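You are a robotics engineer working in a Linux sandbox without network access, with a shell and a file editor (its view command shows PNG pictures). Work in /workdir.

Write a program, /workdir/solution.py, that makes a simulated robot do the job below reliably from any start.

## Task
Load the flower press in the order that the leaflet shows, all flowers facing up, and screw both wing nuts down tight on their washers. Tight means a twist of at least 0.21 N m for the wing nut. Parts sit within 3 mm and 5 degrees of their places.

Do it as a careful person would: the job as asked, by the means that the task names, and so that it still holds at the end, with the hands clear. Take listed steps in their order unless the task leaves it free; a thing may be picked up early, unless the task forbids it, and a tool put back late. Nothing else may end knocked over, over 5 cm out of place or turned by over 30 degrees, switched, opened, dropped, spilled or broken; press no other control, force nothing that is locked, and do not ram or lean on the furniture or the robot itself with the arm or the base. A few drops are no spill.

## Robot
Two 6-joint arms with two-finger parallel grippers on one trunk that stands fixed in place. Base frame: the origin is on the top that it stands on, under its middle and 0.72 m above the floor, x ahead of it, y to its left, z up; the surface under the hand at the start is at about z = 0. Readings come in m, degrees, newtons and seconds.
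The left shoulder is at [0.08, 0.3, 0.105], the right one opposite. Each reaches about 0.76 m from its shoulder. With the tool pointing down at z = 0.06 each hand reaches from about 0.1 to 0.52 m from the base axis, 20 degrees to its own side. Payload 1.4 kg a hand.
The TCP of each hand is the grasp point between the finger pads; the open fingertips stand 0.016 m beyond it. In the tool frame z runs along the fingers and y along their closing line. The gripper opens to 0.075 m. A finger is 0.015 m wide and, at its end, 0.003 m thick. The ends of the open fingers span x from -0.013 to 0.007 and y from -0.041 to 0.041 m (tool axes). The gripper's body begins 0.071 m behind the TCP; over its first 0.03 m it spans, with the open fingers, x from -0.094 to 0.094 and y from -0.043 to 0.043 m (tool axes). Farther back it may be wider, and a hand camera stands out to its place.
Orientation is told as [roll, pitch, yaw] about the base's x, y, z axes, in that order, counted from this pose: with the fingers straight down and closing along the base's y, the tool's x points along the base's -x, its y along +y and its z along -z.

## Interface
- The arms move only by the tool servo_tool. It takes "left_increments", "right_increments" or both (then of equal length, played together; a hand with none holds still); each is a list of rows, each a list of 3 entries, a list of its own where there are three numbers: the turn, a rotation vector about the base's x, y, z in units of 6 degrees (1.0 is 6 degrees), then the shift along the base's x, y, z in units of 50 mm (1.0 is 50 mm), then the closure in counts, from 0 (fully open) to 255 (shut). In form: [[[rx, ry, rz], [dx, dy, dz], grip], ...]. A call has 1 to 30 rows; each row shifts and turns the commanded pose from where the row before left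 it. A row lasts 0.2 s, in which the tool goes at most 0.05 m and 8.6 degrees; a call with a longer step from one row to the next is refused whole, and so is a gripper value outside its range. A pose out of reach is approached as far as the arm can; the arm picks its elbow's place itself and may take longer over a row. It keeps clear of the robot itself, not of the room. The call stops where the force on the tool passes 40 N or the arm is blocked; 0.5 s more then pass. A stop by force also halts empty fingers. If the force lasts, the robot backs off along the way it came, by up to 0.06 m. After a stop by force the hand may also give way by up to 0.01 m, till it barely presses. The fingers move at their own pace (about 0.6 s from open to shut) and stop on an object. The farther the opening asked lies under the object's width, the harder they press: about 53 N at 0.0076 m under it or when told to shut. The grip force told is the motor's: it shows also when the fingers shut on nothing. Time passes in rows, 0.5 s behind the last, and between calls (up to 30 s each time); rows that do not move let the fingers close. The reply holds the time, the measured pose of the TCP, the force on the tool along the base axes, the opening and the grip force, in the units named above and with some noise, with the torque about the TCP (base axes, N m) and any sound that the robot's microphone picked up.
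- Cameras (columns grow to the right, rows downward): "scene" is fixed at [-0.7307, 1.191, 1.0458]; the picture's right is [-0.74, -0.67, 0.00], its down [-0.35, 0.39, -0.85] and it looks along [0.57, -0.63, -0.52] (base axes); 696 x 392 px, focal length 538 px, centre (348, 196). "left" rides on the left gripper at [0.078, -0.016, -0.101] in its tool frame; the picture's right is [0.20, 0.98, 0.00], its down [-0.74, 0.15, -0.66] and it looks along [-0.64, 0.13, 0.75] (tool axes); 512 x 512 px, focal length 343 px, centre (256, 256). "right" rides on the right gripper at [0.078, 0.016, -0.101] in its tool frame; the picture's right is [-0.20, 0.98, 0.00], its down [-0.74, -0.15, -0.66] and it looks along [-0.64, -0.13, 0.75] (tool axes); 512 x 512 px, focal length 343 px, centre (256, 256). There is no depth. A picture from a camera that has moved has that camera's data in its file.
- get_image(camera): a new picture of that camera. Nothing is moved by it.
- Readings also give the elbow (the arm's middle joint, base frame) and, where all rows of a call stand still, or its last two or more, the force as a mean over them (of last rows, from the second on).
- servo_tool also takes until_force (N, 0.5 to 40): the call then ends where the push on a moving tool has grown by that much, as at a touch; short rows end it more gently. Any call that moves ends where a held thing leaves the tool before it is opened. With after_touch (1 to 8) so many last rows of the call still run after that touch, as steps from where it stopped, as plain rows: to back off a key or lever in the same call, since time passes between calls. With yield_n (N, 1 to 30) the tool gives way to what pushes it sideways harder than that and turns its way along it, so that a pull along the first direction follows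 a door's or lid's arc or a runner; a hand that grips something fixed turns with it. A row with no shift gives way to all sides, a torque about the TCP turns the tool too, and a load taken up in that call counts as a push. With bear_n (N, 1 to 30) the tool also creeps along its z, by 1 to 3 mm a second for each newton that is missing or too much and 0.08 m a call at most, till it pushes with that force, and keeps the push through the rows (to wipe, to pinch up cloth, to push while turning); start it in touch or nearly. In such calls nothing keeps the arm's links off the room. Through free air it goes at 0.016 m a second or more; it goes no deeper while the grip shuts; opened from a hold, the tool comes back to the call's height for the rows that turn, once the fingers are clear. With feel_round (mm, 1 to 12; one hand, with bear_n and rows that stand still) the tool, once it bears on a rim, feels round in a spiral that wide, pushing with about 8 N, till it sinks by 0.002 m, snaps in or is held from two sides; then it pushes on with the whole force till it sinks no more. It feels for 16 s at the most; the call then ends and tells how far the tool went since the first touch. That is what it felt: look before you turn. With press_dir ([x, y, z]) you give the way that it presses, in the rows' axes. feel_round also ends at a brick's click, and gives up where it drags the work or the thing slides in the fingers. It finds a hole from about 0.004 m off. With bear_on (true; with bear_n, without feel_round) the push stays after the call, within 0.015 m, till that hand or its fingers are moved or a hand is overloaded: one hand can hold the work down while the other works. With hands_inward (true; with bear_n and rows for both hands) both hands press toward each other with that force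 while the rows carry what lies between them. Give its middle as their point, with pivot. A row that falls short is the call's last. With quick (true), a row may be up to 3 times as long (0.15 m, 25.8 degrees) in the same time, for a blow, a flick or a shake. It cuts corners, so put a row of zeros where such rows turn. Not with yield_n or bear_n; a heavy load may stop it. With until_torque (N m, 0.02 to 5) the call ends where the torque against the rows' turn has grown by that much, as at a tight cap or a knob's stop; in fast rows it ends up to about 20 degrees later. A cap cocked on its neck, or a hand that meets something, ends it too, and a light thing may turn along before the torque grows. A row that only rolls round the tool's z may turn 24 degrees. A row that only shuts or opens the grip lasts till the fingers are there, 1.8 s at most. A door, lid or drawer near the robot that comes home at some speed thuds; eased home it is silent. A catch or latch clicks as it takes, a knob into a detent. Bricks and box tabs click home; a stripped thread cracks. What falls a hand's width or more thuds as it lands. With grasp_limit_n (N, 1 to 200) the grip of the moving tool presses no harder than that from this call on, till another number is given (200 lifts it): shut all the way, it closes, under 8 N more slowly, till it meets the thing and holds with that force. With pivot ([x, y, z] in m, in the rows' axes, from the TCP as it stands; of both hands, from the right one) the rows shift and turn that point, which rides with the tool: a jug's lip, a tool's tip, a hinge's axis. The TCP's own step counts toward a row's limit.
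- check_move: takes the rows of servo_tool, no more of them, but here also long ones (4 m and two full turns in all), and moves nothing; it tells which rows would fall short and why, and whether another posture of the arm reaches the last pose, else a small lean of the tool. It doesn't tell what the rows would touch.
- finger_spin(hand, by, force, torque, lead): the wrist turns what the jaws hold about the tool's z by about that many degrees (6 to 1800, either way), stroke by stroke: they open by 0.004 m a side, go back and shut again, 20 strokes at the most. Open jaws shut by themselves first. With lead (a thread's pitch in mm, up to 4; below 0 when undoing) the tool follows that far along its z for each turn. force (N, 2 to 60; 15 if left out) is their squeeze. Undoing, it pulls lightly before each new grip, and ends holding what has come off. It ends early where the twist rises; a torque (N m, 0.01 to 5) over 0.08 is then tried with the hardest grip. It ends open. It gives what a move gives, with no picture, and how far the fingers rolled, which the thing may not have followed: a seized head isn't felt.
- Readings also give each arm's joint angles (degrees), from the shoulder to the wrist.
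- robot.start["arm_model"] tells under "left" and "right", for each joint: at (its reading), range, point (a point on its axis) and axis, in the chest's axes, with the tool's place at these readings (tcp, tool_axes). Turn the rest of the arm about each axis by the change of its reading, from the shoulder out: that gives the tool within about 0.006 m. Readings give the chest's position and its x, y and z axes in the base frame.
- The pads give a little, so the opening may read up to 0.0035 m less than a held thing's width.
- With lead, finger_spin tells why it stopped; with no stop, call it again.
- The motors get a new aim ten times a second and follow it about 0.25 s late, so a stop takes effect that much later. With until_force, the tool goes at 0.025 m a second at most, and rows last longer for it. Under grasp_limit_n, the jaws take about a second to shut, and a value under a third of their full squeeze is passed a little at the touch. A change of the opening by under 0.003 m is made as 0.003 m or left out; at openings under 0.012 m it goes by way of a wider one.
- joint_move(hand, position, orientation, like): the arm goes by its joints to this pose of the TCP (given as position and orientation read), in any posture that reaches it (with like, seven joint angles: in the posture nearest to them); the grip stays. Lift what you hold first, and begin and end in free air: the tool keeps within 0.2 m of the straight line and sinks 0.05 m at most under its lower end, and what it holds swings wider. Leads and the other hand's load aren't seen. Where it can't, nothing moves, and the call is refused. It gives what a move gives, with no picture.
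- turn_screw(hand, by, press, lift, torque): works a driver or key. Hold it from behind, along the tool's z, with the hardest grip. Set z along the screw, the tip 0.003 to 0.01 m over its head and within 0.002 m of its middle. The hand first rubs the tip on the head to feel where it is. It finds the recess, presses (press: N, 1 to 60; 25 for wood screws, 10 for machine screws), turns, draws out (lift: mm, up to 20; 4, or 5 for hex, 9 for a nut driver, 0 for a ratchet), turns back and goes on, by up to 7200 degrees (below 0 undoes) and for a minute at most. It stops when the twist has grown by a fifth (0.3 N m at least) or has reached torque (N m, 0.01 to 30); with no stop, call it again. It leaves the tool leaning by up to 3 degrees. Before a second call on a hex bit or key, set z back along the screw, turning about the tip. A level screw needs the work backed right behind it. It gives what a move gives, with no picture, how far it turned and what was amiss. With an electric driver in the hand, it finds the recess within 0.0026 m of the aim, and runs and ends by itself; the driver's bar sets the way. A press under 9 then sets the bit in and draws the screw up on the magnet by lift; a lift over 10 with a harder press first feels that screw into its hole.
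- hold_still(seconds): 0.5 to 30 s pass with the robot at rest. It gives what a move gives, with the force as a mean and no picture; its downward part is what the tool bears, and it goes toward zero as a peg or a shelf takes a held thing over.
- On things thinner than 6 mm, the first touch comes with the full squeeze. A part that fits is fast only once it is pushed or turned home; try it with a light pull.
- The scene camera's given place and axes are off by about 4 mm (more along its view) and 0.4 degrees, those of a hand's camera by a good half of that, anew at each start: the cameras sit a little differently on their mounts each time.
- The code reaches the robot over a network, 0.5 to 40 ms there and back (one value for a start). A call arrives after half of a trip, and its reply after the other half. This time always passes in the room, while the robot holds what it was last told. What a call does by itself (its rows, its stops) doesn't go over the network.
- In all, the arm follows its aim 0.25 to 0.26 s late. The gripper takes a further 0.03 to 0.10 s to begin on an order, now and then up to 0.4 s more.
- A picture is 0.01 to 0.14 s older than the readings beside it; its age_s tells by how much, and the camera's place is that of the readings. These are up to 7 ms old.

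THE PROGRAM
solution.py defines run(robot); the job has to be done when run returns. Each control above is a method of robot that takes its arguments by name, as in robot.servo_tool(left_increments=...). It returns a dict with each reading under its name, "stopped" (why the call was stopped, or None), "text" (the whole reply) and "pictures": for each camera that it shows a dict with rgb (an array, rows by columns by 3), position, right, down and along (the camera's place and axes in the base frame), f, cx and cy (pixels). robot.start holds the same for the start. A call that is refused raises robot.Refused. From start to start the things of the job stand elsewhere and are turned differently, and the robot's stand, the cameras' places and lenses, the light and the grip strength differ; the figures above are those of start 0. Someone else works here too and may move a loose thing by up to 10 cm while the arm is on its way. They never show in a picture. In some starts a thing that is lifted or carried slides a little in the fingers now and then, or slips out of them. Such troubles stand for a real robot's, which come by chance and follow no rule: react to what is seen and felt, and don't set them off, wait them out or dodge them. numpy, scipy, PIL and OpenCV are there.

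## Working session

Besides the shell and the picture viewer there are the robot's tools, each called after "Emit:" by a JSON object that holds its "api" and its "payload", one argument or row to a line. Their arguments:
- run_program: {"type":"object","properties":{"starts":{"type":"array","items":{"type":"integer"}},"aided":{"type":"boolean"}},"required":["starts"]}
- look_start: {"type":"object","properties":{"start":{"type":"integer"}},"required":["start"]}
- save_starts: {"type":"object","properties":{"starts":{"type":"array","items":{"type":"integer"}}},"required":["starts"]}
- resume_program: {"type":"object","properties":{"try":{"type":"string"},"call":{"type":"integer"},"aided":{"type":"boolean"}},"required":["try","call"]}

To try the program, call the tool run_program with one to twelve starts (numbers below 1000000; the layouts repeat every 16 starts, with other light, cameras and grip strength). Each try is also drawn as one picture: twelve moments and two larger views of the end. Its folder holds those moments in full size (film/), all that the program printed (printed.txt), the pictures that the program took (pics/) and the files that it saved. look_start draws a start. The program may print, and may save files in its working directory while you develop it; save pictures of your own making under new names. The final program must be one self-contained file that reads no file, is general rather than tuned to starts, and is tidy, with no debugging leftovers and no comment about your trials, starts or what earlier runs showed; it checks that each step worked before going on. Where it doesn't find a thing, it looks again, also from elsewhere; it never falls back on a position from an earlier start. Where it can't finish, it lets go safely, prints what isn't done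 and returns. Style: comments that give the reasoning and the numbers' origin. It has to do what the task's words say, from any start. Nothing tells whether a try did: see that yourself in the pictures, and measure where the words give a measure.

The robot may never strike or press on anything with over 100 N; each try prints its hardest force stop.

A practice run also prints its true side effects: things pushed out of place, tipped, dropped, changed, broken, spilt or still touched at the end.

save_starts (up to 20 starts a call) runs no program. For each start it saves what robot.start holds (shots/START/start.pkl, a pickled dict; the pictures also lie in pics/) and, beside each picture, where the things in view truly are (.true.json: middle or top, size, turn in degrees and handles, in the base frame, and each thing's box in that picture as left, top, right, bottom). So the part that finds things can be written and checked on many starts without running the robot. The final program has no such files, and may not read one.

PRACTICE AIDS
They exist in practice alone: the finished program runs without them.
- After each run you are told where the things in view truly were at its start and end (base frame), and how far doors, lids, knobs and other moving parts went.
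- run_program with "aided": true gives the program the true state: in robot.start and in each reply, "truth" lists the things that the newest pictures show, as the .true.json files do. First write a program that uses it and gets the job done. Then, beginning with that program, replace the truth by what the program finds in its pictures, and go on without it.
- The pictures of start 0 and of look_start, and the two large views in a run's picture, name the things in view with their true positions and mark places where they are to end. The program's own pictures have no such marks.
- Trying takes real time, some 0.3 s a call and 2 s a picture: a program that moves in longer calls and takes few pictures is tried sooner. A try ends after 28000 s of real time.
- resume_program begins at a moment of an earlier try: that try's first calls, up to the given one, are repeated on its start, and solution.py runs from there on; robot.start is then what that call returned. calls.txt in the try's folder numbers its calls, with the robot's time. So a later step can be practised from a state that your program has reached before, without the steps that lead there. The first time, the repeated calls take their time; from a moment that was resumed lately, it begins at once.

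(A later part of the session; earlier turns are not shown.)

```bash
cd /workdir/dev; cat p5_parts.py; cat p5s_find.py
```

```text
# ---------------------------------------------------------------------------
# The parts, and the ways to take them
# ---------------------------------------------------------------------------

HARDEST = 200                    # as a grip limit, this lifts the limit
OPEN_HAND = hand_points(MAX_OPENING)
FINGER_ROOM = 0.012              # the open fingers stand this much wider than the part


class Grip:
    """A point of a part between the pads, which close along a line of it (both in the part's frame).
    depths: how far the fingertips should reach past the point, and how far they must.
    span: the width there, if it is a place where the part may turn as the fingers close."""

    def __init__(self, part, point, closing, pitch, depths, span=None, roll=0):
        self.part, self.point, self.closing, self.depths = part, point, closing, depths
        self.pitch, self.roll, self.exact = pitch, roll, span is None
        if self.exact:   # the pads give by up to 3.5 mm, and a part that is gripped a little askew reads wider
            self.widths = (part.width - 3.5 * MM, part.width + 2.5 * MM)
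            self.opening, self.squeeze = part.width + FINGER_ROOM, part.squeeze
        else:            # a hard grip would wrench it round against the table
            self.widths = (5 * MM, span + 5 * MM)
            self.opening, self.squeeze = span + 9 * MM, 12
        self.hand = hand_points(np.mean(self.widths), self.opening)

    def tool(self, relief, pose=None):
        """The tool's pose, as deep as the things around allow; None if that is not deep enough."""
        pose = self.part.pose if pose is None else pose
        point, closing, needed = carry(pose, self.point), pose[:3, :3] @ self.closing, self.depths[1]
        if not isinstance(self.part, Strip):   # closing up a slope, a fingertip would pass over the lower side
            closing, needed = unit(closing * [1, 1, 0]), needed + abs(closing[2]) * self.widths[0] / 2
        down = unit(closing[2] * closing - EZ)
        tool = (frame(np.c_[np.cross(closing, down), closing, down], point) @ turn(EX, self.roll)
                @ turn(EY, -self.pitch) @ shift(-TIP_MIDDLE, 0, self.depths[0] - TIP))
        tool = shift(0, 0, max(0, -relief.clearance(tool, self.hand))) @ tool
        return tool if TIP - carry(inverse(tool), point)[2] > needed else None


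class Part:
    """A loose part. pose is where it was last seen; in_hand is its pose in the tool's frame."""
    # How far off a pose may be when it is looked at again (degrees, metres), for the fits.
    spread = (2, 3, 3, 4 * MM, 4 * MM, 3 * MM)
    reaches = (10, 6, 4, 2.5, 1.5)
    slip = (3, 4, 3, 3 * MM, 3 * MM, 3 * MM)   # likewise, in the hand

    def __init__(self, name, shape, width, squeeze, holes):
        self.name, self.shape = name, shape
        self.width, self.squeeze = width, squeeze   # between the fingers, and their force in N
        self.holes = np.array(holes, float)         # where the bolts enter it
        self.pose = self.in_hand = self.grip = self.support = self.merit = None

    def seen(self, fit, view):
        """Takes a fit as its pose. Its merit is the greater, the more of it showed and the nearer."""
        self.pose, self.support = fit.pose, fit.support
        self.merit = fit.support ** 2 * fit.count / np.linalg.norm(fit.pose[:3, 3] - view.eye)
        return self

    def corners(self, pose=None):
        return carry(self.pose if pose is None else pose, np.vstack(self.shape.pieces))

    def is_at(self, pose):
        """Whether something seen at this pose is this same part."""
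        return np.linalg.norm(pose[:2, 3] - self.pose[:2, 3]) < 0.018

    def underside(self, pose):
        return self.corners(pose)

    def resting(self, pose, relief, gap=0.0):
        """The pose raised or lowered till the part is gap above what lies under it."""
        points = self.underside(pose)
        return shift(0, 0, gap - (points[:, 2] - relief.under(points)).min()) @ pose

    def refit(self, views, spread=None):
        """The best fit within a centimetre or so of where it was last seen."""
        guesses = [shift(x * MM, y * MM, 0) @ self.pose for x in (0, -6, 6) for y in (0, -6, 6)]
        return best_fit(self.shape, guesses, views, spread or self.spread, self.reaches, 0.55)


class Strip(Part):
    """A pad, a blotter or the lid. It is held by its long edges, so nothing touches the flowers."""
    FACE = np.array([[x, y, 0] for x in np.arange(-99, 100, 3) for y in np.arange(-26, 27, 4)
                     if np.hypot(abs(x) - HOLE_SPAN / MM, y) > 8]) * MM   # points all over it, except at the holes

    def __init__(self, name):
        # The gentlest grips that keep them from turning in the fingers; far too little to buckle a sheet.
        shape, width, self.thickness, squeeze = {"pad": (SHEET, 0.054, 0.004, 8), "lid": (BOARD, 0.056, 0.010, 25)
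                                                 }.get(name, (SHEET, 0.054, 0.002, 5))
        super().__init__(name, shape, width, squeeze, [[x, 0, -self.thickness] for x in (-HOLE_SPAN, HOLE_SPAN)])

    def is_at(self, pose):
        seen = inverse(self.pose) @ pose
        return abs(seen[0, 3]) < 0.1 and abs(seen[1, 3]) < 0.025 and abs(seen[1, 0]) < 0.2

    def underside(self, pose):
        return carry(pose, self.FACE - self.thickness * EZ)

    def lies_on(self, pose):
        """Whether some of it is above a strip at that pose."""
        points = carry(inverse(pose) @ self.pose, self.FACE)
        above = points[(np.abs(points[:, :2]) < [HALF_LENGTH, 0.028]).all(1), 2]
        return len(above) > 5 and above.mean() > 0

    def grips(self):
        """Near its middle, so that it hangs level, and with both holes in the camera's view.
        The first ones bring it onto the press the way round that the leaflet draws."""
        depths = (min(self.thickness + 3 * MM, 10 * MM), 0.0)
        return [Grip(self, way * x * EX, way * EY, pitch, depths) for way in (1, -1)
                for pitch in (15, 28, 0) for x in (-0.018, 0.0, -0.036, 0.018)]


class Washer(Part):
    spread = (1, 1, 0, 3 * MM, 3 * MM, 0.2 * MM)   # it lies flat, at a height that is known
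    reaches = (6, 4, 2.5, 1.5)
    slip = (4, 4, 0, 2 * MM, 2 * MM, MM)
    thickness = WASHER_THICKNESS

    def __init__(self):
        super().__init__("washer", WASHER, 0.018, HARDEST, [[0, 0, -WASHER_THICKNESS]])

    def grips(self):
        return [Grip(self, np.zeros(3), self.pose[:3, :3].T @ turn(EZ, yaw)[:3, 1], pitch, (3.2 * MM, 0.0))
                for pitch in (0, 20, 40, -25) for yaw in (-90, 90, -60, 60, -120, 120, -30, 30, 0, -150, 150, 180)]


class Nut(Part):
    """A wing nut. It is handled by the tips of its wings, and by its hub where they can't be reached."""
    TILTS = (117, 97, 133, 149)      # of its bore: lying on the flat, or partly on the mat's edge
    spread = (1.5, 1.5, 6, 3 * MM, 3 * MM, 0.3 * MM)   # one picture can't tell how far off so small a thing is
    ROUGH = (6, 6, 6, 3 * MM, 3 * MM, 2 * MM)          # while it isn't known how it lies
    reaches = (6, 4, 4, 2.5, 1.5)
    slip = (6, 2, 2, 0.5 * MM, 2 * MM, 2 * MM)

    def __init__(self):
        super().__init__("wing nut", NUT, 2 * WING_TIP[0], HARDEST, [[0, 0, 0]])
        self.free_twists = []        # what the wrist felt while the nut still ran freely on its bolt
        self.tight = False

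    @property
    def tilt(self):
        return angle_between(self.pose[:3, 2], EZ)

    @property
    def wings(self):
        return heading(self.pose[:3, 0])

    @property
    def threaded(self):
        """Whether it has been run so far down a bolt that it can't have come off."""
        return len(self.free_twists) > 3 and self.pose[2, 3] < BOLT_TOP - 3.5 * MM

    def wing_grips(self, pitches):
        """The fingertips stay 5 mm above its seat, so that they clear the washer."""
        return [Grip(self, WING_TIP[1] * EZ, way * EX, pitch, (WING_TIP[1] - 5 * MM, 0.5 * MM))
                for pitch in pitches for way in (1, -1)]

    def useful_grips(self, pose):
        """The grips by which it can be screwed on, or else stood up, from this pose.
        For that, the hand leans as far toward the wings as the table allows. On the raised lid it can lean the
        other way by 45 degrees (fingers' backs down) or 60 (camera down). From the tilt that is left, the
        nut falls onto its seat by itself if that is under 47 degrees; 35 leaves a margin."""
        tilt, grips = angle_between(pose[:3, 2], EZ), []
        if tilt < 20:
            return self.wing_grips([0])
        for grip in self.wing_grips((40, 35, 30, 25, 20, -30, -25, -20, -15, -10)):
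            camera_side = np.cross(pose[:3, :3] @ grip.closing, -EZ) @ pose[:3, 2]
            left = tilt - abs(grip.pitch) - (45 if grip.pitch > 0 else 60)
            if camera_side * grip.pitch > 0 and left < 36:
                grips.append((abs(left - 22), grip))
        return [grip for _, grip in sorted(grips, key=lambda entry: entry[0])]

    def grips(self):
        """Any grip that will do to move it, the most upright first. Close to the robot itself,
        there may be room for the hand only if it leans sideways."""
        across = self.pose[:3, :3].T @ unit(np.cross(EZ, self.pose[:3, 0]))
        along = self.pose[:3, :3].T @ unit(self.pose[:3, 0] * [1, 1, 0])
        leans = [(pitch, 0) for pitch in range(-35, 46, 5)]
        leans += [(pitch, roll) for pitch in range(-24, 25, 12) for roll in (-20, -12, 12, 20)]
        for pitch, roll in sorted(leans, key=lambda lean: abs(lean[0]) + 2 * abs(lean[1])):
            yield from self.wing_grips([pitch]) * (roll == 0)
            for skew in (0, 0.2, -0.2, 0.4, -0.4, 0.6, -0.6):
                yield from (Grip(self, 5 * MM * EZ, way * unit(across + skew * along), pitch, (5 * MM, -MM),
                                 (15.5 + 14 * abs(skew)) * MM, roll) for way in (1, -1))


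# ---------------------------------------------------------------------------
# Finding the parts anywhere in a picture
# ---------------------------------------------------------------------------

class TopView:
    """What a picture shows of a level plane, seen from straight above. Rows go along x."""

    def __init__(self, view, height, cell, reach=0.36):
        self.cell = cell
        middle = view.on_plane([256, 170], height)[:2]
        middle = view.eye[:2] + (middle - view.eye[:2]) / max(1, np.linalg.norm(middle - view.eye[:2]) / 0.15)
        steps = np.arange(-reach, reach, cell)
        self.spots = np.stack(np.broadcast_arrays(middle[0] + steps[:, None], middle[1] + steps, height), -1)
        pixels = view.project(self.spots)
        self.seen = view.shows(pixels) & (np.linalg.norm(self.spots - view.eye, axis=-1) < 0.42)
        rows, cols = (np.flatnonzero(self.seen.any(axis)) for axis in (1, 0))
        box = np.s_[rows.min(initial=len(steps) - 2):rows.max(initial=1) + 1,
                    cols.min(initial=len(steps) - 2):cols.max(initial=1) + 1]
        self.spots, self.seen = self.spots[box], self.seen[box]
        self.level = np.log(np.nan_to_num(sample(view.smooth, pixels[box])) + 20)
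        self.slopes = np.stack([cv2.Sobel(self.level, -1, *order) / 8 for order in ((0, 1), (1, 0))], -1)

    def edges(self, normal):
        """From 0 to 1: how clearly there is an edge across this direction."""
        across = np.linalg.norm(self.slopes @ normal, axis=-1)
        along = np.linalg.norm(self.slopes @ [-normal[1], normal[0]], axis=-1)
        excess = np.maximum(across - 2 * along, 0)
        return (excess / (excess + 0.06) * grown(self.seen, -1)).astype(np.float32)

    def mean(self, values, points):
        """For each cell, the mean of values at these offsets from it; less where few of them are seen."""
        cells = np.round(np.asarray(points)[:, :2] / self.cell).astype(int)
        size = np.abs(cells).max()
        kernel = np.zeros((2 * size + 1,) * 2, np.float32)
        np.add.at(kernel, tuple((cells + size).T), 1)
        total, count = (cv2.filter2D(layer.astype(np.float32), -1, kernel, borderType=cv2.BORDER_CONSTANT)
                        for layer in (values, self.seen))
        return np.maximum(total, 0) / (count + 0.2 * len(cells))

    def peaks(self, score, least, apart):
        """The cells of the best scores, best first."""
        top = cv2.dilate(score, np.ones((2 * int(apart / self.cell) + 1,) * 2, np.uint8))
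        return sorted(zip(*np.nonzero((score >= top) & (score > least))), key=lambda cell: -score[cell])


# The print on the blotters and the lid, in cells of 2 mm: three bunches, each of a large blossom and two small ones.
PRINTED = np.stack(np.broadcast_arrays(np.arange(-68, 69, 2)[:, None], np.arange(-22, 23, 2), 0), -1) * MM
BLOSSOMS = np.any([np.linalg.norm(PRINTED / MM - [bunch + x, y, 0], axis=-1) < radius for bunch in (-44.5, 0, 44.5)
                   for x, y, radius in ((0, 11.5, 8.3), (-12.7, 0, 6), (12.7, 0, 6))], 0)


def print_on(view, pose):
    """Which strip lies at pose, or None if none clearly does, and its pose with the blossoms toward +y.
    Only fine detail is judged, so the light's colour and the hand's soft shadows drop out."""
    pixels = view.project(carry(pose, PRINTED))
    shown = view.shows(pixels)
    if shown.mean() < 0.25:
        return None, pose

    def detail(layers, cells):
        weight, *totals = (cv2.GaussianBlur(np.float32(layer * shown), (0, 0), cells, borderType=cv2.BORDER_CONSTANT)
                           for layer in (1, *layers))
        return (layers - np.array(totals) / (weight + 1e-6))[:, shown]

    levels = np.moveaxis(np.log(np.nan_to_num(sample(view.smooth, pixels)) + 5), 2, 0)
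    seen = detail(levels, 3)
    likeness = unit(detail(np.array([BLOSSOMS, BLOSSOMS[::-1, ::-1]]), 3)) @ -seen.T / np.linalg.norm(seen)
    way = np.linalg.norm(likeness, axis=1).argmax()
    if np.linalg.norm(likeness[way]) > 0.28:   # this correlation stays under 0.2 on a pad, and is 0.4 to 0.8 on a print
        name = max(BLOTTERS, key=lambda name: BLOTTERS[name] @ likeness[way])
        return "lid" if likeness[way].sum() < 0 else name, pose @ turn(EZ, 180 * way)
    # A pad is smooth: it has up to 0.047 of this, the grain of the base 0.08, a print that is out of place 0.1.
    return "pad" if np.percentile(np.linalg.norm(detail(levels, 1.5), axis=0), 90) < 0.063 else None, pose


def levels_on(view, pose, points):
    """The logarithms of the colours at those points of a part that are in view."""
    pixels = view.project(carry(pose, points))
    return np.log(sample(view.smooth, pixels[view.shows(pixels)]) + 20)


def holes_show(view, pose):
    """Whether a strip's holes are in view where they belong. Its long edges alone would fit anywhere along it."""
    holes = [[levels_on(view, pose, ring(radius * MM, 0, x, count)) for radius, count in ((1.5, 6), (7, 12))]
             for x in (-HOLE_SPAN, HOLE_SPAN)]
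    return min(((np.median(around, 0) - np.median(inside, 0)).max() for inside, around in holes
                if len(inside) + len(around) > 15), default=0) > 0.25


def even_margin(view, pose):
    """Whether a strip has one tint all along its edges, as it does unless something covers it."""
    margin = levels_on(view, pose, [[x, y, 0] for x in np.arange(-0.095, 0.096, 0.01) for y in (-0.024, 0.024)])
    tints = margin - margin.mean(1, keepdims=True)
    return len(margin) > 14 and np.percentile(np.linalg.norm(tints - np.median(tints, 0), axis=1), 80) < 0.22


def is_strip(name, view, fit):
    """Whether a fit is of the strip of this name. A hard shadow may mar a pad's face; then its outline must be good."""
    seen = print_on(view, fit.pose)[0]
    return holes_show(view, fit.pose) and (seen == name or seen is None and name == "pad" and fit.support > 0.55)


def find_strips(view, relief, height):
    """The strips in a picture: rectangles of their size with at least one end in view."""
    top = TopView(view, height, 2 * MM)
    sides = [[[x, y, 0] for x in np.arange(-0.095, 0.096, 0.005)] for y in (-0.0275, 0.0275)]
    ends = [[x, y, 0] for x in (-0.1, 0.1) for y in np.arange(-0.024, 0.025, 0.003)]
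    widen = np.ones((3, 3), np.uint8)   # the strip may lie 10 mm above or below the plane
    score, yaws = np.zeros(top.seen.shape, np.float32), np.zeros(top.seen.shape)
    for yaw in range(-90, 90, 3):
        way = turn(EZ, yaw)
        along, across = (cv2.dilate(top.edges(way[:2, axis]), widen) for axis in (0, 1))
        joint = np.cbrt(np.prod([top.mean(edges, carry(way, points))
                                 for points, edges in ((sides[0], across), (sides[1], across), (ends, along))], 0))
        yaws[joint > score], score = yaw, np.maximum(score, joint)
    found = []
    for cell in top.peaks(score, 0.4, 0.02)[:8]:
        guess = shift(top.spots[cell]) @ turn(EZ, yaws[cell])
        if any(strip.is_at(guess) for strip in found):
            continue
        rough = Fit(SHEET, guess, [view], (3, 3, 3, 4 * MM, 4 * MM, 8 * MM), (10, 8, 6, 4, 2.5, 1.5))
        name, pose = print_on(view, rough.pose)
        if name:
            strip = Strip(name)
            # From afar its height shows poorly: most likely it lies level on what is under it.
            fit = Fit(strip.shape, pose, [view], strip.spread, strip.reaches)
            level = strip.resting(shift(pose[:3, 3]) @ turn(EZ, heading(pose[:3, 0])), relief)
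            level[:3, 3] = view.on_plane(view.project(pose[:3, 3]), level[2, 3])
            level = Fit(strip.shape, level, [view], (0.2, 0.2, 3, 4 * MM, 4 * MM, 0.2 * MM), strip.reaches)
            fit = level if level.support > fit.support - 0.08 else fit
            afloat = fit.pose[2, 3] - strip.resting(fit.pose, relief)[2, 3] > 0.012
            if fit.support > 0.45 and not afloat and holes_show(view, fit.pose) and even_margin(view, fit.pose):
                found.append(strip.seen(fit, view))
    return found


def find_washers(view, relief, height):
    """The washers in a picture: round edges of their size, with a grey face and a hole in the middle."""
    top = TopView(view, height, MM, 0.3)
    edges = {angle: cv2.dilate(top.edges(turn(EZ, angle)[:2, 0]), np.ones((2, 2), np.uint8))
             for angle in range(0, 180, 15)}
    # Lying lower or higher than the plane, it looks smaller or larger in it.
    score = np.max([np.mean([top.mean(edge, carry(turn(EZ, angle), [[radius, 0, 0], [-radius, 0, 0]]))
                             for angle, edge in edges.items()], 0) for radius in (8 * MM, 9 * MM, 10.5 * MM)], 0)
    found = []
    for cell in top.peaks(score, 0.3, 0.01)[:8]:
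        washer, pixel = Washer(), view.project(top.spots[cell])
        guess = shift(relief.met(view, pixel, washer.thickness))
        fit = Fit(washer.shape, guess, [view], washer.spread, washer.reaches)
        pixels = view.project(carry(fit.pose, ring(6.2 * MM, 0)))
        face = np.median(np.log(sample(view.smooth, pixels) + 20), 0)
        if fit.support > 0.5 and view.shows(pixels).all() and np.ptp(face) < 0.3:
            found.append(washer.seen(fit, view))
    return found


class Brass(TopView):
    """Where a picture shows brass, from 0 to 1. The nuts are the only small things that are yellower than
    what surrounds them. The lid's white blossoms are first painted over, or its wood would count as yellow."""

    def __init__(self, view, height):
        super().__init__(view, height, MM, 0.3)
        _, green, blue = np.moveaxis(self.level, 2, 0)
        disc = cv2.getStructuringElement(cv2.MORPH_ELLIPSE, (23, 23))
        yellow = np.float32(green - 1.25 * blue)
        ground = cv2.morphologyEx(np.where(self.seen, yellow, -9), cv2.MORPH_CLOSE, disc)
        ground = cv2.morphologyEx(np.where(self.seen, ground, 9), cv2.MORPH_OPEN, disc)
        self.amount = np.clip((yellow - ground - 0.15) / 0.2, 0, 1) * self.seen * (green - blue > 0.15)
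        self.view, self.height = view, height

    def around(self, spot):
        """The 71 by 71 cells about a spot."""
        row, col = (spot[:2] - self.spots[0, 0, :2]) / self.cell
        return cv2.getRectSubPix(self.amount, (71, 71), (col, row))

    def silhouette(self, pose, spot, size):
        """The cells about a spot that a nut at this pose would cover."""
        out = np.zeros((size, size), np.float32)
        for loop in NUT.hulls(self.view, pose):
            cells = (self.view.on_plane(self.view.project(loop), self.height) - spot)[:, 1::-1] / self.cell
            cv2.fillConvexPoly(out, np.round(cells + size // 2).astype(np.int32), 1)
        return out

    def share(self, pose):
        """How much of a nut's silhouette is brass."""
        spot = self.view.on_plane(self.view.project(carry(pose, HUB_HEIGHT * EZ)), self.height)
        return np.average(self.around(spot), weights=self.silhouette(pose, spot, 71) + 1e-9)


def find_nuts(view, relief, height, views=None, around=None):
    """The wing nuts in a picture, or those around one spot, each fitted to all of views."""
    brass = Brass(view, height)
    score = cv2.GaussianBlur(brass.amount, (0, 0), 7)
    if around is not None:
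        score *= np.linalg.norm(brass.spots - around, axis=-1) < 0.025
    found = []
    for cell in brass.peaks(score, 0.18, 0.012)[:6]:
        nut, spot = Nut(), brass.spots[cell]
        middle, near, matches = relief.met(view, view.project(spot), 7 * MM), brass.around(spot), []
        for tilt in (0,) + Nut.TILTS:
            for yaw in range(0, 360 if tilt else 180, 15):
                pose = nut.resting(shift(middle) @ turn(EZ, yaw) @ turn(EX, tilt) @ shift(0, 0, -HUB_HEIGHT), relief)
                shadow = brass.silhouette(pose, spot, 49)
                overlap = 2 * cv2.matchTemplate(near, shadow, cv2.TM_CCORR) / (shadow.sum() + near.sum())
                step = np.array(np.unravel_index(overlap.argmax(), overlap.shape)) - len(overlap) // 2
                scale = (view.eye[2] - middle[2]) / (view.eye[2] - height)
                matches.append((overlap.max(), shift(step * MM * scale, 0) @ pose))
        matches.sort(key=lambda match: -match[0])
        if matches[0][0] > (0.5 if around is None else 0.3):
            fit = best_fit(NUT, [pose for _, pose in matches[:8 if around is None else 20]], views or [view],
                           nut.ROUGH, nut.reaches)
            # Where edges are many, a wrong fit can have this much support, but then it does not cover brass.
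            if fit.support > (0.36 if around is None else 0.3) and brass.share(fit.pose) > 0.4:
                found.append(nut.seen(fit, view))
    return found
```

```bash
cd /workdir/dev; cat p4_arm.py; cat dbg.py; cat off.py; cat rp.sh lg.py; ls ../ ; ls -d ../runs/* 2>/dev/null | tail -5
```

```text
# ---------------------------------------------------------------------------
# The arms
# ---------------------------------------------------------------------------

class Trouble(Exception):
    """A step has failed in a way that its own retries could not put right."""


class OutOfReach(Trouble):
    """An arm's joints, or the robot's own body, bar a move."""


class Lost(Trouble):
    """A part is not where it was believed to be, in the hand or on the table."""

    def __init__(self, part, what):
        super().__init__(f"the {part.name} {what}")
        self.part = part


MAX_OPENING = 0.075
JOINT_MARGIN = 3.0               # degrees
CARRY_HEIGHT = 0.095             # of the TCP: a held part then clears the bolts by 20 mm
HOVER = 0.020                    # the last look before a grip is taken from this far above it
CLEAR_OF_MAST = 0.18             # from this x on, in the base frame, the hand may stand at any yaw
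UPRIGHT_REACH = 0.38             # farther from the shoulder, the wrist can't keep the hand upright
FOLDED_REACH = 0.15              # nearer to it, the hand's camera may meet the upper arm
BODY_ROW = 385                   # from this row on, a hand's camera sees the gripper's body
TURNING = [0, 1, 3, 4, 5, 6]     # the third of the seven listed joints is a dummy
# How far each joint usually stays behind its aim through friction, in degrees.
STICTION = np.radians([0.06, 0.18, 0.16, 0.42, 0.46, 0.58])
WRIST = np.arange(6) > 2
# The left hand camera in its tool's frame, as the pictures tell it; the right one is its mirror image.
LEFT_CAMERA = frame(np.array([[0.2028, -0.7385, -0.6430], [0.9792, 0.1530, 0.1332], [0.0, -0.6566, 0.7542]]),
                    [0.0782, -0.0162, -0.1010])

# What stands between the motors' readings and the true pose: usual value and spread of each figure.
OFFSET, PLAY, SAG, MOUNT, FOOT = (slice(6 * k, 6 * k + 6) for k in range(5))
FAULT_MEAN = np.r_[np.zeros(6),                                        # the joints' zeros
                   np.radians([-0.12, -0.04, 0, -0.04, -0.05, -0.08]),  # slack in the gears
                   np.radians([0, 1.6, 0, 5.5, 6.5, 0]),                # sag, per metre of lever
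                   np.zeros(6),                                        # the camera on its mount
                   np.radians([0, -0.9, 0]), 0, 0, 0]                  # the arm's foot against the mat
FAULT_SPREAD = np.r_[np.radians([2.0, 2.0, 2.5, 3.0, 3.0, 4.0]), np.radians([0.04] * 6),
                     np.radians([0.01, 1.5, 2.0, 2.0, 2.0, 2.0]), np.radians([0.25] * 3), [0.05 * MM] * 3,
                     np.radians([0.5, 0.5, 2.0]), 0.025, 0.025, 0.006]
UNEXPLAINED = np.r_[np.radians([0.12] * 3), [0.4 * MM] * 3]   # what these figures leave over


class Kinematics:
    """One arm's joints as the robot describes them, in the base frame."""

    def __init__(self, model, chest):
        self.rest = np.radians(np.array(model["at"])[TURNING])
        self.limits = np.radians(np.array(model["range"])[TURNING])
        self.limits[2, 0] = np.radians(32)   # with the elbow straighter than this, the hand wobbles
        self.points = carry(chest, np.array(model["point"])[TURNING])
        self.axes = unit(np.array(model["axis"])[TURNING] @ chest[:3, :3].T)
        self.tool = chest @ frame(Rotation.from_matrix(np.array(model["tool_axes"]).T).as_matrix(), model["tcp"])

    @staticmethod
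    def chain(points, axes, angles):
        """Turns each joint by its angle. Returns the last link's motion and the moved joints."""
        motion, new_points, new_axes = np.eye(4), [], []
        for point, axis, angle in zip(points, axes, angles):
            new_points.append(motion[:3, :3] @ point + motion[:3, 3])
            new_axes.append(motion[:3, :3] @ axis)
            rot = rotation(axis * angle)
            motion = motion @ frame(rot, point - rot @ point)
        return motion, np.array(new_points), np.array(new_axes)

    def forward(self, joints):
        motion, points, axes = self.chain(self.points, self.axes, joints - self.rest)
        return motion @ self.tool, points, axes

    @staticmethod
    def jacobian(points, axes, pivot):
        return np.c_[axes, np.cross(axes, pivot - points)].T

    def solve(self, goal, seed):
        """The joint angles for a pose, in the posture of seed, and whether they reach it."""
        joints = seed.copy()
        scale = np.r_[[0.2] * 3, 1, 1, 1]
        for _ in range(60):
            tool, points, axes = self.forward(joints)
            miss = twist_between(tool, goal) * scale
            if np.linalg.norm(miss) < 0.05 * MM:
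                break
            jac = self.jacobian(points, axes, tool[:3, 3]) * scale[:, None]
            step = np.linalg.solve(jac.T @ jac + 1e-5 * np.eye(6), jac.T @ miss)
            joints += step / max(1.0, np.abs(step).max() / 0.35)
        joints[5] = wrap(joints[5], 2 * np.pi)
        return joints, np.linalg.norm(miss) < MM

    def slack(self, joints):
        """Degrees to the nearest joint limit."""
        return np.degrees(np.minimum(joints - self.limits[:, 0], self.limits[:, 1] - joints).min())


class Arm:
    """One arm, driven in true poses in the mat's frame. Every picture of the grid is a measurement
    of where the hand really is; from these it keeps learning how the readings err."""

    def __init__(self, robot, hand, mat):
        self.robot, self.hand = robot, hand
        self.side = 1 if hand == "left" else -1
        self.to_mat = inverse(mat)
        start = robot.start
        self.kin = Kinematics(start["arm_model"][hand],
                              frame(np.array(start["chest axes"]).T, start["chest position"]))
        mirror = np.diag([1.0, self.side, 1.0, 1.0])
        self.mount = mirror @ LEFT_CAMERA @ np.diag([self.side, 1.0, 1.0, 1.0])
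        self.faults = FAULT_MEAN.copy()
        self.fixes = []              # the measurements so far
        self.last_fix = None         # (told pose, what the model left unexplained there)
        self.seen_mount = self.mount # the mount as the fingertips in the pictures show it
        self.tip_views = []
        self.grip = 0
        self.load = None             # the part in the hand
        self.barred = []             # the poses at which it has run into something
        self.play = np.zeros(6)      # on which side of its slack each joint lies, -1 to 1
        self.told = None
        self.take(start)
        self.aim = self.told         # the commanded pose

    # -- readings ------------------------------------------------------------

    def take(self, reply):
        self.reply = reply
        told = frame(Rotation.from_euler("xyz", reply[self.hand + "_orientation"], degrees=True).as_matrix()
                     @ FINGERS_DOWN, reply[self.hand + "_position"])
        joints = np.radians(np.array(reply[self.hand + "_joint angles"])[TURNING])
        if self.told is not None:
            moved = joints - self.joints
            if np.abs(moved).max() < np.radians(3):   # the pose is told more finely than the angles
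                moved = np.linalg.solve(self.jacobian(), twist_between(self.told, told))
            self.play = np.clip(self.play + moved / np.radians(0.15), -1, 1)
        self.told, self.joints = told, joints
        self.opening = reply[self.hand + "_gripper_width"]
        self.squeeze = reply[self.hand + "_finger_force"]
        self.force = self.to_mat[:3, :3] @ reply[self.hand + "_force"]
        self.torque = self.to_mat[:3, :3] @ reply[self.hand + "_wrist_torque"]
        return reply

    def distance(self, spot):
        """From the shoulder's upright axis."""
        return np.linalg.norm((carry(self.to_mat, self.kin.points[0]) - spot)[:2])

    def jacobian(self):
        return self.kin.jacobian(*self.kin.forward(self.joints)[1:], self.told[:3, 3])

    # -- from readings to true poses -----------------------------------------

    def posture(self, joints, play):
        """The joints' places and axes, and the levers on which the arm's weight acts at them."""
        tool, points, axes = self.kin.forward(joints)
        hand = (points[5] + tool[:3, 3]) / 2
        weights_at = np.array([hand, 0.3 * points[2] + 0.35 * (points[3] + hand), (points[3] + hand) / 2,
                               hand, hand, hand])
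        return points, axes, (np.cross(weights_at - points, -EZ) * axes).sum(1), play

    def distortion(self, posture):
        """The motion that takes a told pose to the true one, and the true joints."""
        points, axes, levers, play = posture
        errors = self.faults[OFFSET] + self.faults[PLAY] * play + self.faults[SAG] * levers
        motion, points, axes = self.kin.chain(points, axes, errors)
        foot = self.to_mat @ twisted(self.faults[FOOT], self.kin.points[0])
        return foot @ motion, carry(foot, points), axes @ foot[:3, :3].T

    @property
    def base(self):
        """The robot's base frame. In the start's posture a hand's reading is true to 2 mm or so,
        while the scene camera has placed the mat only to a centimetre."""
        told = self.kin.forward(self.kin.rest)[0]
        true = self.distortion(self.posture(self.kin.rest, np.zeros(6)))[0] @ told
        return shift((true - self.to_mat @ told)[:2, 3], 0) @ self.to_mat

    @property
    def camera(self):
        """The camera's true pose in the tool's frame."""
        return twisted(self.faults[MOUNT], TIP * EZ) @ self.seen_mount

    def refit(self):
        """Gauss-Newton on all measurements, the newer ones counting more."""
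        for _ in range(4 if len(self.fixes) < 4 else 1):
            normal = np.diag(FAULT_SPREAD ** -2.0)
            slope = normal @ (FAULT_MEAN - self.faults)
            for age, (told, posture, seen, information) in enumerate(reversed(self.fixes[-60:])):
                motion, points, axes = self.distortion(posture)
                camera = motion @ told @ self.camera
                joints = self.kin.jacobian(points, axes, camera[:3, 3])
                foot = twist_moved(camera[:3, 3] - points[0]) @ np.kron(np.eye(2), self.to_mat[:3, :3])
                tool = motion @ told
                mount = twist_moved(camera[:3, 3] - carry(tool, TIP * EZ)) @ np.kron(np.eye(2), tool[:3, :3])
                jac = np.hstack([joints, joints * posture[3], joints * posture[2], mount, foot])
                miss = twist_between(camera, seen)
                weight = information / (1 + age / 15)
                if len(self.fixes) > 4:
                    weight = weight / (1 + miss @ information @ miss / 40)
                normal += jac.T @ weight @ jac
                slope += jac.T @ weight @ miss
            self.faults = self.faults + np.linalg.solve(normal, slope)

    def find_fingertips(self, picture):
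        """The camera sits up to 5 mm off its told place. The open fingertips in its pictures show
        where; several pictures are used, since a dark background can hide a dark finger."""
        view = View(picture)
        view.pose = self.mount
        self.tip_views.append(view)
        steps = np.arange(-5, 5.1, 2.5) * MM   # close enough for one of them to catch both fingers
        guesses = [shift(self.mount[:3, :3] @ [x, y, z]) for x in steps for y in steps for z in (-3.5 * MM, 3.5 * MM)]
        fit = best_fit(finger_shape(self.opening, [(0, 2)]), guesses, self.tip_views,
                       [0, 0, 0.3] + [5 * MM] * 3, (8, 5, 3, 2, 1.5, 1.5),
                       ignore=lambda points, *_: points[:, 2] < points[:, 2].max() - 8 * MM)
        debug('tips', sp(fit.pose), round(fit.support, 2))
        self.seen_mount = inverse(fit.pose) @ self.mount

    def correction(self, told):
        """Close to where the last picture was taken, what the model left over there still applies."""
        if self.last_fix is None:
            return np.eye(4)
        there, leftover, pivot = self.last_fix
        away = twist_between(there, told)
        share = np.exp(-np.sum(away[3:] ** 2) / 0.08 ** 2 - np.sum(away[:3] ** 2) / np.radians(50) ** 2)
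        return twisted(leftover * share, pivot)

    @property
    def pose(self):
        """The tool's true pose now."""
        return self.correction(self.told) @ self.distortion(self.posture(self.joints, self.play))[0] @ self.told

    def told_for(self, goal, seed=None):
        """The reading at which the tool truly is at goal, its joint angles, and if it is in reach."""
        told = self.told @ inverse(self.pose) @ goal
        joints = seed = self.joints if seed is None else seed
        for _ in range(3):
            joints, reached = self.kin.solve(told, joints)
            play = np.clip(self.play + (joints - seed) / np.radians(0.15), -1, 1)
            told = inverse(self.correction(told) @ self.distortion(self.posture(joints, play))[0]) @ goal
        return told, joints, reached

    def room(self, goal):
        """Degrees to the nearest joint limit at goal; negative if it is out of reach."""
        _, joints, reached = self.told_for(goal)
        return self.kin.slack(joints) if reached else -90.0

    def look(self, afresh=False):
        """A new picture, with its true pose if enough of the grid shows in it. With afresh, the pose
        is found without trusting the model, which needs the kit as it is laid out at first."""
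        picture = self.robot.get_image(camera=self.hand)["pictures"][self.hand]
        if len(self.tip_views) < 5 and self.opening > MAX_OPENING - MM:
            self.find_fingertips(picture)
        view = View(picture)
        told = view.told @ inverse(self.mount)
        posture = self.posture(self.joints, self.play)
        view.tool = self.correction(told) @ self.distortion(posture)[0] @ told
        view.pose = view.tool @ self.camera
        view.clear &= ~grown(finger_shape(self.opening).mask(view, view.tool), 3)
        view.clear[BODY_ROW:] = False
        grid = GridLines(view)
        if afresh:
            found = grid.search(view.pose)
            found = found and grid.right_square(found[0])
        else:
            found = grid.fit(view.pose) or len(grid.pixels) > 800 and grid.search(view.pose)
        if found:
            seen, information = found
            view.surprise = twist_between(view.pose, seen)
            self.fixes.append((told, posture, seen,
                               np.linalg.inv(np.linalg.inv(information) + np.diag(UNEXPLAINED ** 2))))
            self.refit()
            expected = self.distortion(posture)[0] @ told @ self.camera
            # Where little of the grid shows, the model has its say in the directions that it leaves open.
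            prior = np.diag((2 * UNEXPLAINED) ** -2.0)
            leftover = np.linalg.solve(information + prior, information @ twist_between(expected, seen))
            self.last_fix = (told, leftover, expected[:3, 3])
            view.pose = twisted(leftover, expected[:3, 3]) @ expected
            view.tool = view.pose @ inverse(self.camera)
        return view

    # -- motion --------------------------------------------------------------
< truncated lines 284-348 >
...t joint that sticks can't make a very small step: the first three joints make up for it.
        idle = WRIST & (np.abs(wanted) < STICTION / 2)
        change = np.where(idle, -wanted, 0)
        change[:3] = -np.linalg.solve(jac[3:, :3], jac[3:] @ change)
        behind = np.clip(np.linalg.solve(self.jacobian(), twist_between(self.told, self.aim)), -0.01, 0.01)
        kept = np.where(WRIST, 0.5 * idle, 0.55 ** len(self.line_to(told, joints, pace)))
        lead = np.clip((wanted + change) * np.where(WRIST, 2, 0.35), -STICTION, STICTION) + kept * behind
        aim = twisted(jac @ (change + lead), told[:3, 3]) @ told
        stopped = self.send(self.line_to(aim, joints, pace) + [aim] * rest, **options)
        if stopped and not options:
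            self.barred.append(self.pose)
            raise Trouble(f"the {self.hand} arm was stopped: {stopped}")
        if not stopped:
            # The robot's record of its aim drifts from ours, by some hundredths of a millimetre a call.
            self.aim = twisted(-np.clip(twist_between(self.told, told) / 4, -UNEXPLAINED, UNEXPLAINED), aim[:3, 3]) @ aim
        return stopped

    def settle(self, goal, points=TIP * EZ, level=0.5 * MM, height=0.8 * MM, tries=12):
        """Every move scatters by about 0.7 mm, so try again until the given points of the tool are
        within level of their goal sideways and within height of it vertically."""
        for attempt in range(tries + 1):
            off = np.atleast_2d(carry(self.pose, points) - carry(goal, points))
            miss = max(np.linalg.norm(off[:, :2], axis=1).max() / level, np.abs(off[:, 2]).max() / height)
            if miss < 1 + 0.05 * attempt or attempt == tries:
                return miss
            self.move(goal, 0.05)

    def follow(self, goals, **options):
        """Through a chain of true poses, one to a row, with leads as in move."""
        aims, before, lead = [], self.joints, np.zeros(6)
        for goal in goals:
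            told, joints, _ = self.told_for(goal, before)
            lead = np.clip(lead + 2 * (joints - before), -STICTION, STICTION)
            jac = self.kin.jacobian(*self.kin.forward(joints)[1:], told[:3, 3])
            aims.append(twisted(jac @ lead, told[:3, 3]) @ told)
            before = joints
        return self.send(aims, **options)

    def over(self, pose):
        """The pose from which the hand goes down to a pose: at carrying height and about upright, clear
        of the robot's mast, and nearer to the shoulder if the wrist can't stay upright so far out."""
        pitch = np.clip(np.degrees(np.arctan2(-pose[2, 0], -pose[2, 2])), -10, 30)
        lean, height = tool_pose(np.zeros(3), tool_yaw(pose), pitch), max(CARRY_HEIGHT, pose[2, 3])
        if self.load:
            height = max(height, BOLT_TOP + 0.016 - self.load.corners(lean @ self.load.in_hand)[:, 2].min())
        spot = carry(inverse(self.to_mat), pose[:3, 3])
        spot[0] = max(spot[0], CLEAR_OF_MAST)
        out = (spot - self.kin.points[0]) * [1, 1, 0]
        poses = [shift(carry(self.to_mat, spot - back * unit(out))[:2], height) @ lean
                 for back in np.arange(0, max(np.linalg.norm(out) - 0.3, MM), 0.03)]
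        return next((over for over in poses if self.room(over) > JOINT_MARGIN), poses[0])

    def way_up(self, pose):
        """The poses by which the hand leaves a pose: first straight up, if it is to go sideways or right itself."""
        over = self.over(pose)
        aside = apart(shift(0, 0, over[2, 3] - pose[2, 3]) @ pose, over) > 0.012
        return [shift(0, 0, HOVER) @ pose] * bool(aside and pose[2, 3] < CARRY_HEIGHT - HOVER) + [over]

    def rise(self, tries=5):
        way = self.way_up(self.pose)
        try:
            for pose in way if apart(self.pose, way[-1]) > 8 * MM else ():
                self.move(pose, 0.1, rest=0)
        except OutOfReach:
            if not tries:
                raise
            debug('EASING')
            # Stretched or folded too far for the straight way, it first eases toward the middle of its reach.
            out = (self.told[:3, 3] - self.kin.points[0]) * [1, 1, 0]
            self.send([shift(0.01 * unit(out * (0.25 - np.linalg.norm(out))) + 5 * MM * EZ) @ self.told] * 2)
            self.rise(tries - 1)

    def travel(self, goal):
        """Up, across and down to goal."""
        if apart(shift(0, 0, goal[2, 3] - self.pose[2, 3]) @ self.pose, goal) > 0.012:
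            self.rise()
            over = self.over(goal)
            if apart(over, goal) > 8 * MM:
                self.move(over, rest=0)
        self.move(goal, 0.1 if goal[2, 3] < CARRY_HEIGHT - 5 * MM else 0.2)

    def swing(self, degrees):
        """To the posture that it had at the start, swung outward about the shoulder."""
        joints = self.kin.rest + np.radians(degrees * self.side * np.sign(self.kin.axes[0, 2])) * np.eye(6)[0]
        told = self.kin.forward(joints)[0]
        if apart(self.told, told) > 0.01:
            self.steer(told, joints, 0.2, 0)

    def follows(self, poses):
        """Whether the robot itself finds the way through these poses clear of its own body."""
        aims = [self.aim] + [self.told_for(pose)[0] for pose in self.way_up(self.pose) + poses]
        rows = [self.row(*pair) for pair in zip(aims, aims[1:])]
        return "fall short" not in self.robot.check_move(**{self.hand + "_increments": rows})["text"]

    def aim_opening(self, opening):
        """Sets the opening that the fingers go to during the next rows."""
        self.grip = int(round(np.clip(255 * (1 - opening / MAX_OPENING), 0, 255)))

    def set_opening(self, opening, **options):
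        self.aim_opening(opening)
        return self.send([self.aim], **options)
import pickle,sys
np.set_printoptions(linewidth=200,suppress=True,precision=2)
def show(t): return np.r_[np.degrees(t[:3]),t[3:]*1e3]
def sp(T): return show(twist_between(np.eye(4),T))
DBG=open('debug.txt','w')
def debug(*a): print('[%d #%d]'%(len(LOG)-1,SPY[0].n),*a,file=DBG,flush=True)
SPY=[]
class Spy:
    def __init__(s,robot): s.r=robot; s.start=robot.start; s.Refused=robot.Refused; s.f=open('replies.txt','w'); s.n=0; s.truth=None; SPY.append(s)
    def __getattr__(s,name):
        fn=getattr(s.r,name)
        def call(**k):
            r=fn(**k); s.n+=1
            if r.get('truth'): s.truth=r['truth']
            a={x:(np.round(np.sum([np.r_[np.array(w[0])*6,np.array(w[1])*50] for w in y],0),2).tolist(),len(y),y[-1][2]) if x.endswith('increments') else y for x,y in k.items()}
            other='right_' if 'left' in str(k) else 'left_'
            s.f.write('#%d %s %s\n   stopped=%r %s\n'%(s.n,name,a,r.get('stopped'),' | '.join(l for l in r['text'].split('\n') if not l.startswith((other,'chest')) and 'elbow:' not in l) if name!='get_image' else '')); s.f.flush()
            return r
        return call
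REAL_LOOK=Arm.look
LOG=[]; LOGF=open('log.pkl','wb')
def look(a,afresh=False,tag=''):
    v=REAL_LOOK(a,afresh); tag=tag or sys._getframe(1).f_code.co_name; v.fixed=v.surprise is not None; v.n=len(LOG)
    if afresh or not v.fixed or np.abs(show(v.surprise)).max()>2.5: debug('look',len(LOG),a.hand[0],tag,show(v.surprise) if v.fixed else 'UNFIXED')
    d=dict(tag=tag,hand=a.hand,rgb=cv2.imencode('.png',v.rgb.astype(np.uint8))[1],fixed=v.fixed,f=v.f,centre=v.centre,pose=v.pose,tool=v.tool,opening=a.opening,truth=getattr(a.robot,'truth',None)); pickle.dump(d,LOGF); LOGF.flush(); LOG.append(0); return v
Arm.look=look
def spy(a,target,dist,yaw,pitch,pixel=(256,110)):
    T=tool_pose((0,0,0),yaw,pitch); C=T@a.camera
    ray=unit(C[:3,:3]@np.r_[(np.array(pixel)-256)/343,1])
    return shift(np.array(target)-dist*ray-C[:3,3])@T
def things(robot,name):
    t=robot.truth; t=t['things'] if isinstance(t,dict) else t
    return [x for x in t if name in x['name'] and x['centre'][2]>-.02]
def flat(o,depth=0):
    """objects -> plain data"""
    if isinstance(o,(Arm,)): return ('Arm',o.hand)
    return o
def checkpoint(job,name):
    """Saves the job's state; resume at call SPY[0].n."""
    import io
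    class P(pickle.Pickler):
        def persistent_id(s,o):
            if isinstance(o,Spy): return 'robot'
            if isinstance(o,type) and globals().get(o.__name__) is o: return 'c:'+o.__name__
            for k in('SHEET','BOARD','NUT','WASHER'):
                if o is globals()[k]: return 'c:'+k
    def plain(o):
        return o
    for a in job.arms: a.reply={k:v for k,v in a.reply.items() if k!='pictures'}; a.tip_views=[None]*len(a.tip_views)
    with open('ck_%s.pkl'%name,'wb') as f: P(f,protocol=2).dump((SPY[0].n,job))
    debug('checkpoint',name,SPY[0].n)
def restore(robot,path):
    class U(pickle.Unpickler):
        def persistent_load(s,k): return robot if k=='robot' else globals()[k[2:]]
    n,job=U(open(path,'rb')).load(); robot.n=n
    return job
REAL_PLAY=Arm.play_rows; MOVF=open('moves.pkl','wb')
def play_rows(a,aims,**o):
    before=(a.aim,a.told,a.joints)
    try: return REAL_PLAY(a,aims,**o)
    finally:
        pickle.dump(dict(n=SPY[0].n,hand=a.hand,before=before,aims=aims[-4:],count=len(aims),told=a.told,joints=a.joints,options=o,force=a.force,torque=a.torque,stopped=a.reply['stopped'],load=a.load.name if a.load else None,by=sys._getframe(2).f_code.co_name+'/'+sys._getframe(3).f_code.co_name,t=a.reply['time_s']),MOVF); MOVF.flush()
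Arm.play_rows=play_rows
def restore_any(robot,name):
    import glob
    for p in sorted(glob.glob('/workdir/runs/*/ck_%s.pkl'%name),reverse=True):
        try: job=restore(robot,p)
        except Exception as e: continue
        a=job.active
        if np.abs(np.array(a.reply[a.hand+'_position'])-robot.start[a.hand+'_position']).max()<.0004 and abs(a.reply['time_s']-robot.start['time_s'])<3:
            debug('restored',p); fresh=Job.__new__(Job)
            for k,v in dict(stray=None).items():
                if not hasattr(job,k): setattr(job,k,v)
            for a in job.arms: a.kin.limits[2,0]=np.radians(32)
            return job
    raise SystemExit('no checkpoint')
import sys,pickle,glob,json
import numpy as np
exec(''.join(open(p).read() for p in sorted(glob.glob('/workdir/dev/p[0-9]*_*.py'))))
np.set_printoptions(linewidth=200,suppress=True,precision=2)
class Fake:
    def __init__(s,n): s.start=pickle.load(open(f'/workdir/shots/{n}/start.pkl','rb'))
def arms(n=0,mat=None):
    r=Fake(n); mat=shift(.275,.05,0) if mat is None else mat
    return Arm(r,'left',mat),Arm(r,'right',mat)
def load(run):
    f=open(glob.glob(f'/workdir/runs/{run}/log.pkl' if '_' in run else f'/workdir/runs/{run}*/log.pkl')[0],'rb'); out=[]
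    try:
        while 1: out.append(pickle.load(f))
    except (EOFError,pickle.UnpicklingError): pass
    return out[0] if isinstance(out[0],list) else out
def pic(d): return d['rgb'] if d['rgb'].ndim==3 else cv2.imdecode(d['rgb'],1)
def views(run,idx=None):
    out=[]; log=load(run)
    for d in (log if idx is None else [log[k] for k in idx]):
        v=View(dict(rgb=pic(d),f=d['f'],cx=d['centre'][0]+.5,cy=d['centre'][1]+.5,right=EX,down=EY,along=EZ,position=np.zeros(3)))
        v.pose,v.tool,v.d=d['pose'],d['tool'],d; v.clear&=~grown(finger_shape(d['opening']).mask(v,v.tool),3); v.clear[385:]=False; out.append(v)
    return out

def draw(v,items,scale=2,box=None):
    im=cv2.resize(v.rgb.astype(np.uint8)[...,::-1].copy(),None,fx=scale,fy=scale,interpolation=cv2.INTER_CUBIC)
    for shape,pose in items:
        _,px,n=shape.outline(v,pose)
        for p,m,ok in zip(px,n,v.shows(px)):
            q=(p+.5)*scale-.5; cv2.circle(im,tuple(np.round(q*16).astype(int).tolist()),12,(0,255,0) if ok else (0,0,255),-1,cv2.LINE_AA,4)
    if box is not None: x0,y0,x1,y1=(np.array(box)*scale).astype(int); im=im[max(y0,0):y1,max(x0,0):x1]
    return im
def sheet(ims,cols):
    h=max(i.shape[0] for i in ims); w=max(i.shape[1] for i in ims); rows=(len(ims)+cols-1)//cols
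    S=np.zeros((rows*h,cols*w,3),np.uint8)
    for k,im in enumerate(ims): S[k//cols*h:k//cols*h+im.shape[0],k%cols*w:k%cols*w+im.shape[1]]=im
    cv2.imwrite('/tmp/s.png',S)
def show(t): return np.r_[np.degrees(t[:3]),t[3:]*1e3]
def sp(T): return show(twist_between(np.eye(4),T))
def debug(*a): print('     ',*a)
def loadall(p):
    f=open(p,'rb'); out=[]
    try:
        while 1: out.append(pickle.load(f))
    except (EOFError,pickle.UnpicklingError): pass
    return out
def scatter(pts,xr,yr,size=(250,220)):
    im=np.full((size[1],size[0],3),255,np.uint8); f=lambda x,y:(int((x-xr[0])/(xr[1]-xr[0])*size[0]),int((yr[1]-y)/(yr[1]-yr[0])*size[1]))
    cv2.line(im,f(xr[0],0),f(xr[1],0),(180,)*3); cv2.line(im,f(0,yr[0]),f(0,yr[1]),(180,)*3)
    for y in(-.5,.5): cv2.line(im,f(xr[0],y),f(xr[1],y),(230,)*3)
    for x,y,c in pts: cv2.circle(im,f(x,y),2,cv2.cvtColor(np.uint8([[[c*47%180,255,200]]]),cv2.COLOR_HSV2BGR)[0,0].tolist(),-1)
    cv2.rectangle(im,(0,0),(size[0]-1,size[1]-1),(0,0,0)); return im
def job_from(path,robot=None):
    class U(pickle.Unpickler):
        def persistent_load(s,k): return robot if k=='robot' else globals()[k[2:]]
        def find_class(s,m,n): return globals()[n] if n in globals() and m not in('numpy','builtins') and not m.startswith('numpy') else super().find_class(m,n)
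    return U(open(path,'rb')).load()[1]
def mk(d):
    v=View(dict(rgb=pic(d),f=d['f'],cx=d['centre'][0]+.5,cy=d['centre'][1]+.5,right=EX,down=EY,along=EZ,position=np.zeros(3)))
    v.pose,v.tool,v.d=d['pose'],d['tool'],d; v.clear&=~grown(finger_shape(d['opening']).mask(v,v.tool),3); v.clear[385:]=False; return v
#!/bin/bash
# rp.sh run from to
awk -v a=$2 -v b=$3 '/^#/{n=substr($1,2)+0} n>=a&&n<=b' /workdir/runs/$1/replies.txt | sed -E "s/(left|right)_//g; s/\| wrist_torque[^|]*//; s/\| (left|right) joints allow.*//; s/stopped=None //; s/servo_tool \{'increments': //; s/gripper_width/w/; s/finger_force/ff/; s/position/p/; s/orientation/o/; s/joint angles/j/; s/time_s/t/" | paste - - | sed 's/\t */ /' | cut -c1-${4:-300}
import sys,pickle,glob,cv2,numpy as np
# lg.py run cols scale idx[:x0,y0,x1,y1] ...
exec(open('/workdir/dev/off.py').read()); log=load(sys.argv[1]); cols,scale=int(sys.argv[2]),float(sys.argv[3]); ims=[]
for a in sys.argv[4:]:
    k,_,box=a.partition(':'); d=log[int(k)]; im=pic(d)[...,::-1]
    if box: x0,y0,x1,y1=map(int,box.split(',')); im=im[y0:y1,x0:x1]
    im=cv2.resize(np.ascontiguousarray(im),None,fx=scale,fy=scale,interpolation=cv2.INTER_AREA if scale<1 else cv2.INTER_CUBIC)
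    cv2.putText(im,'%s %s'%(k,d['tag']),(4,14),0,.5,(0,255,0),1); ims.append(im)
h=max(i.shape[0] for i in ims); w=max(i.shape[1] for i in ims); rows=(len(ims)+cols-1)//cols
S=np.zeros((rows*h,cols*w,3),np.uint8)
for k,im in enumerate(ims): S[k//cols*h:k//cols*h+im.shape[0],k%cols*w:k%cols*w+im.shape[1]]=im
cv2.imwrite('/tmp/s.png',S)
dev
dev_bak_1729
dev_bak_1940
dev_bak_2110
dev_bak_2200
pics
runs
shots
solution.py
start0
../runs/036_start144
../runs/036_start145
../runs/036_start146
../runs/036_start150
../runs/036_start151
```

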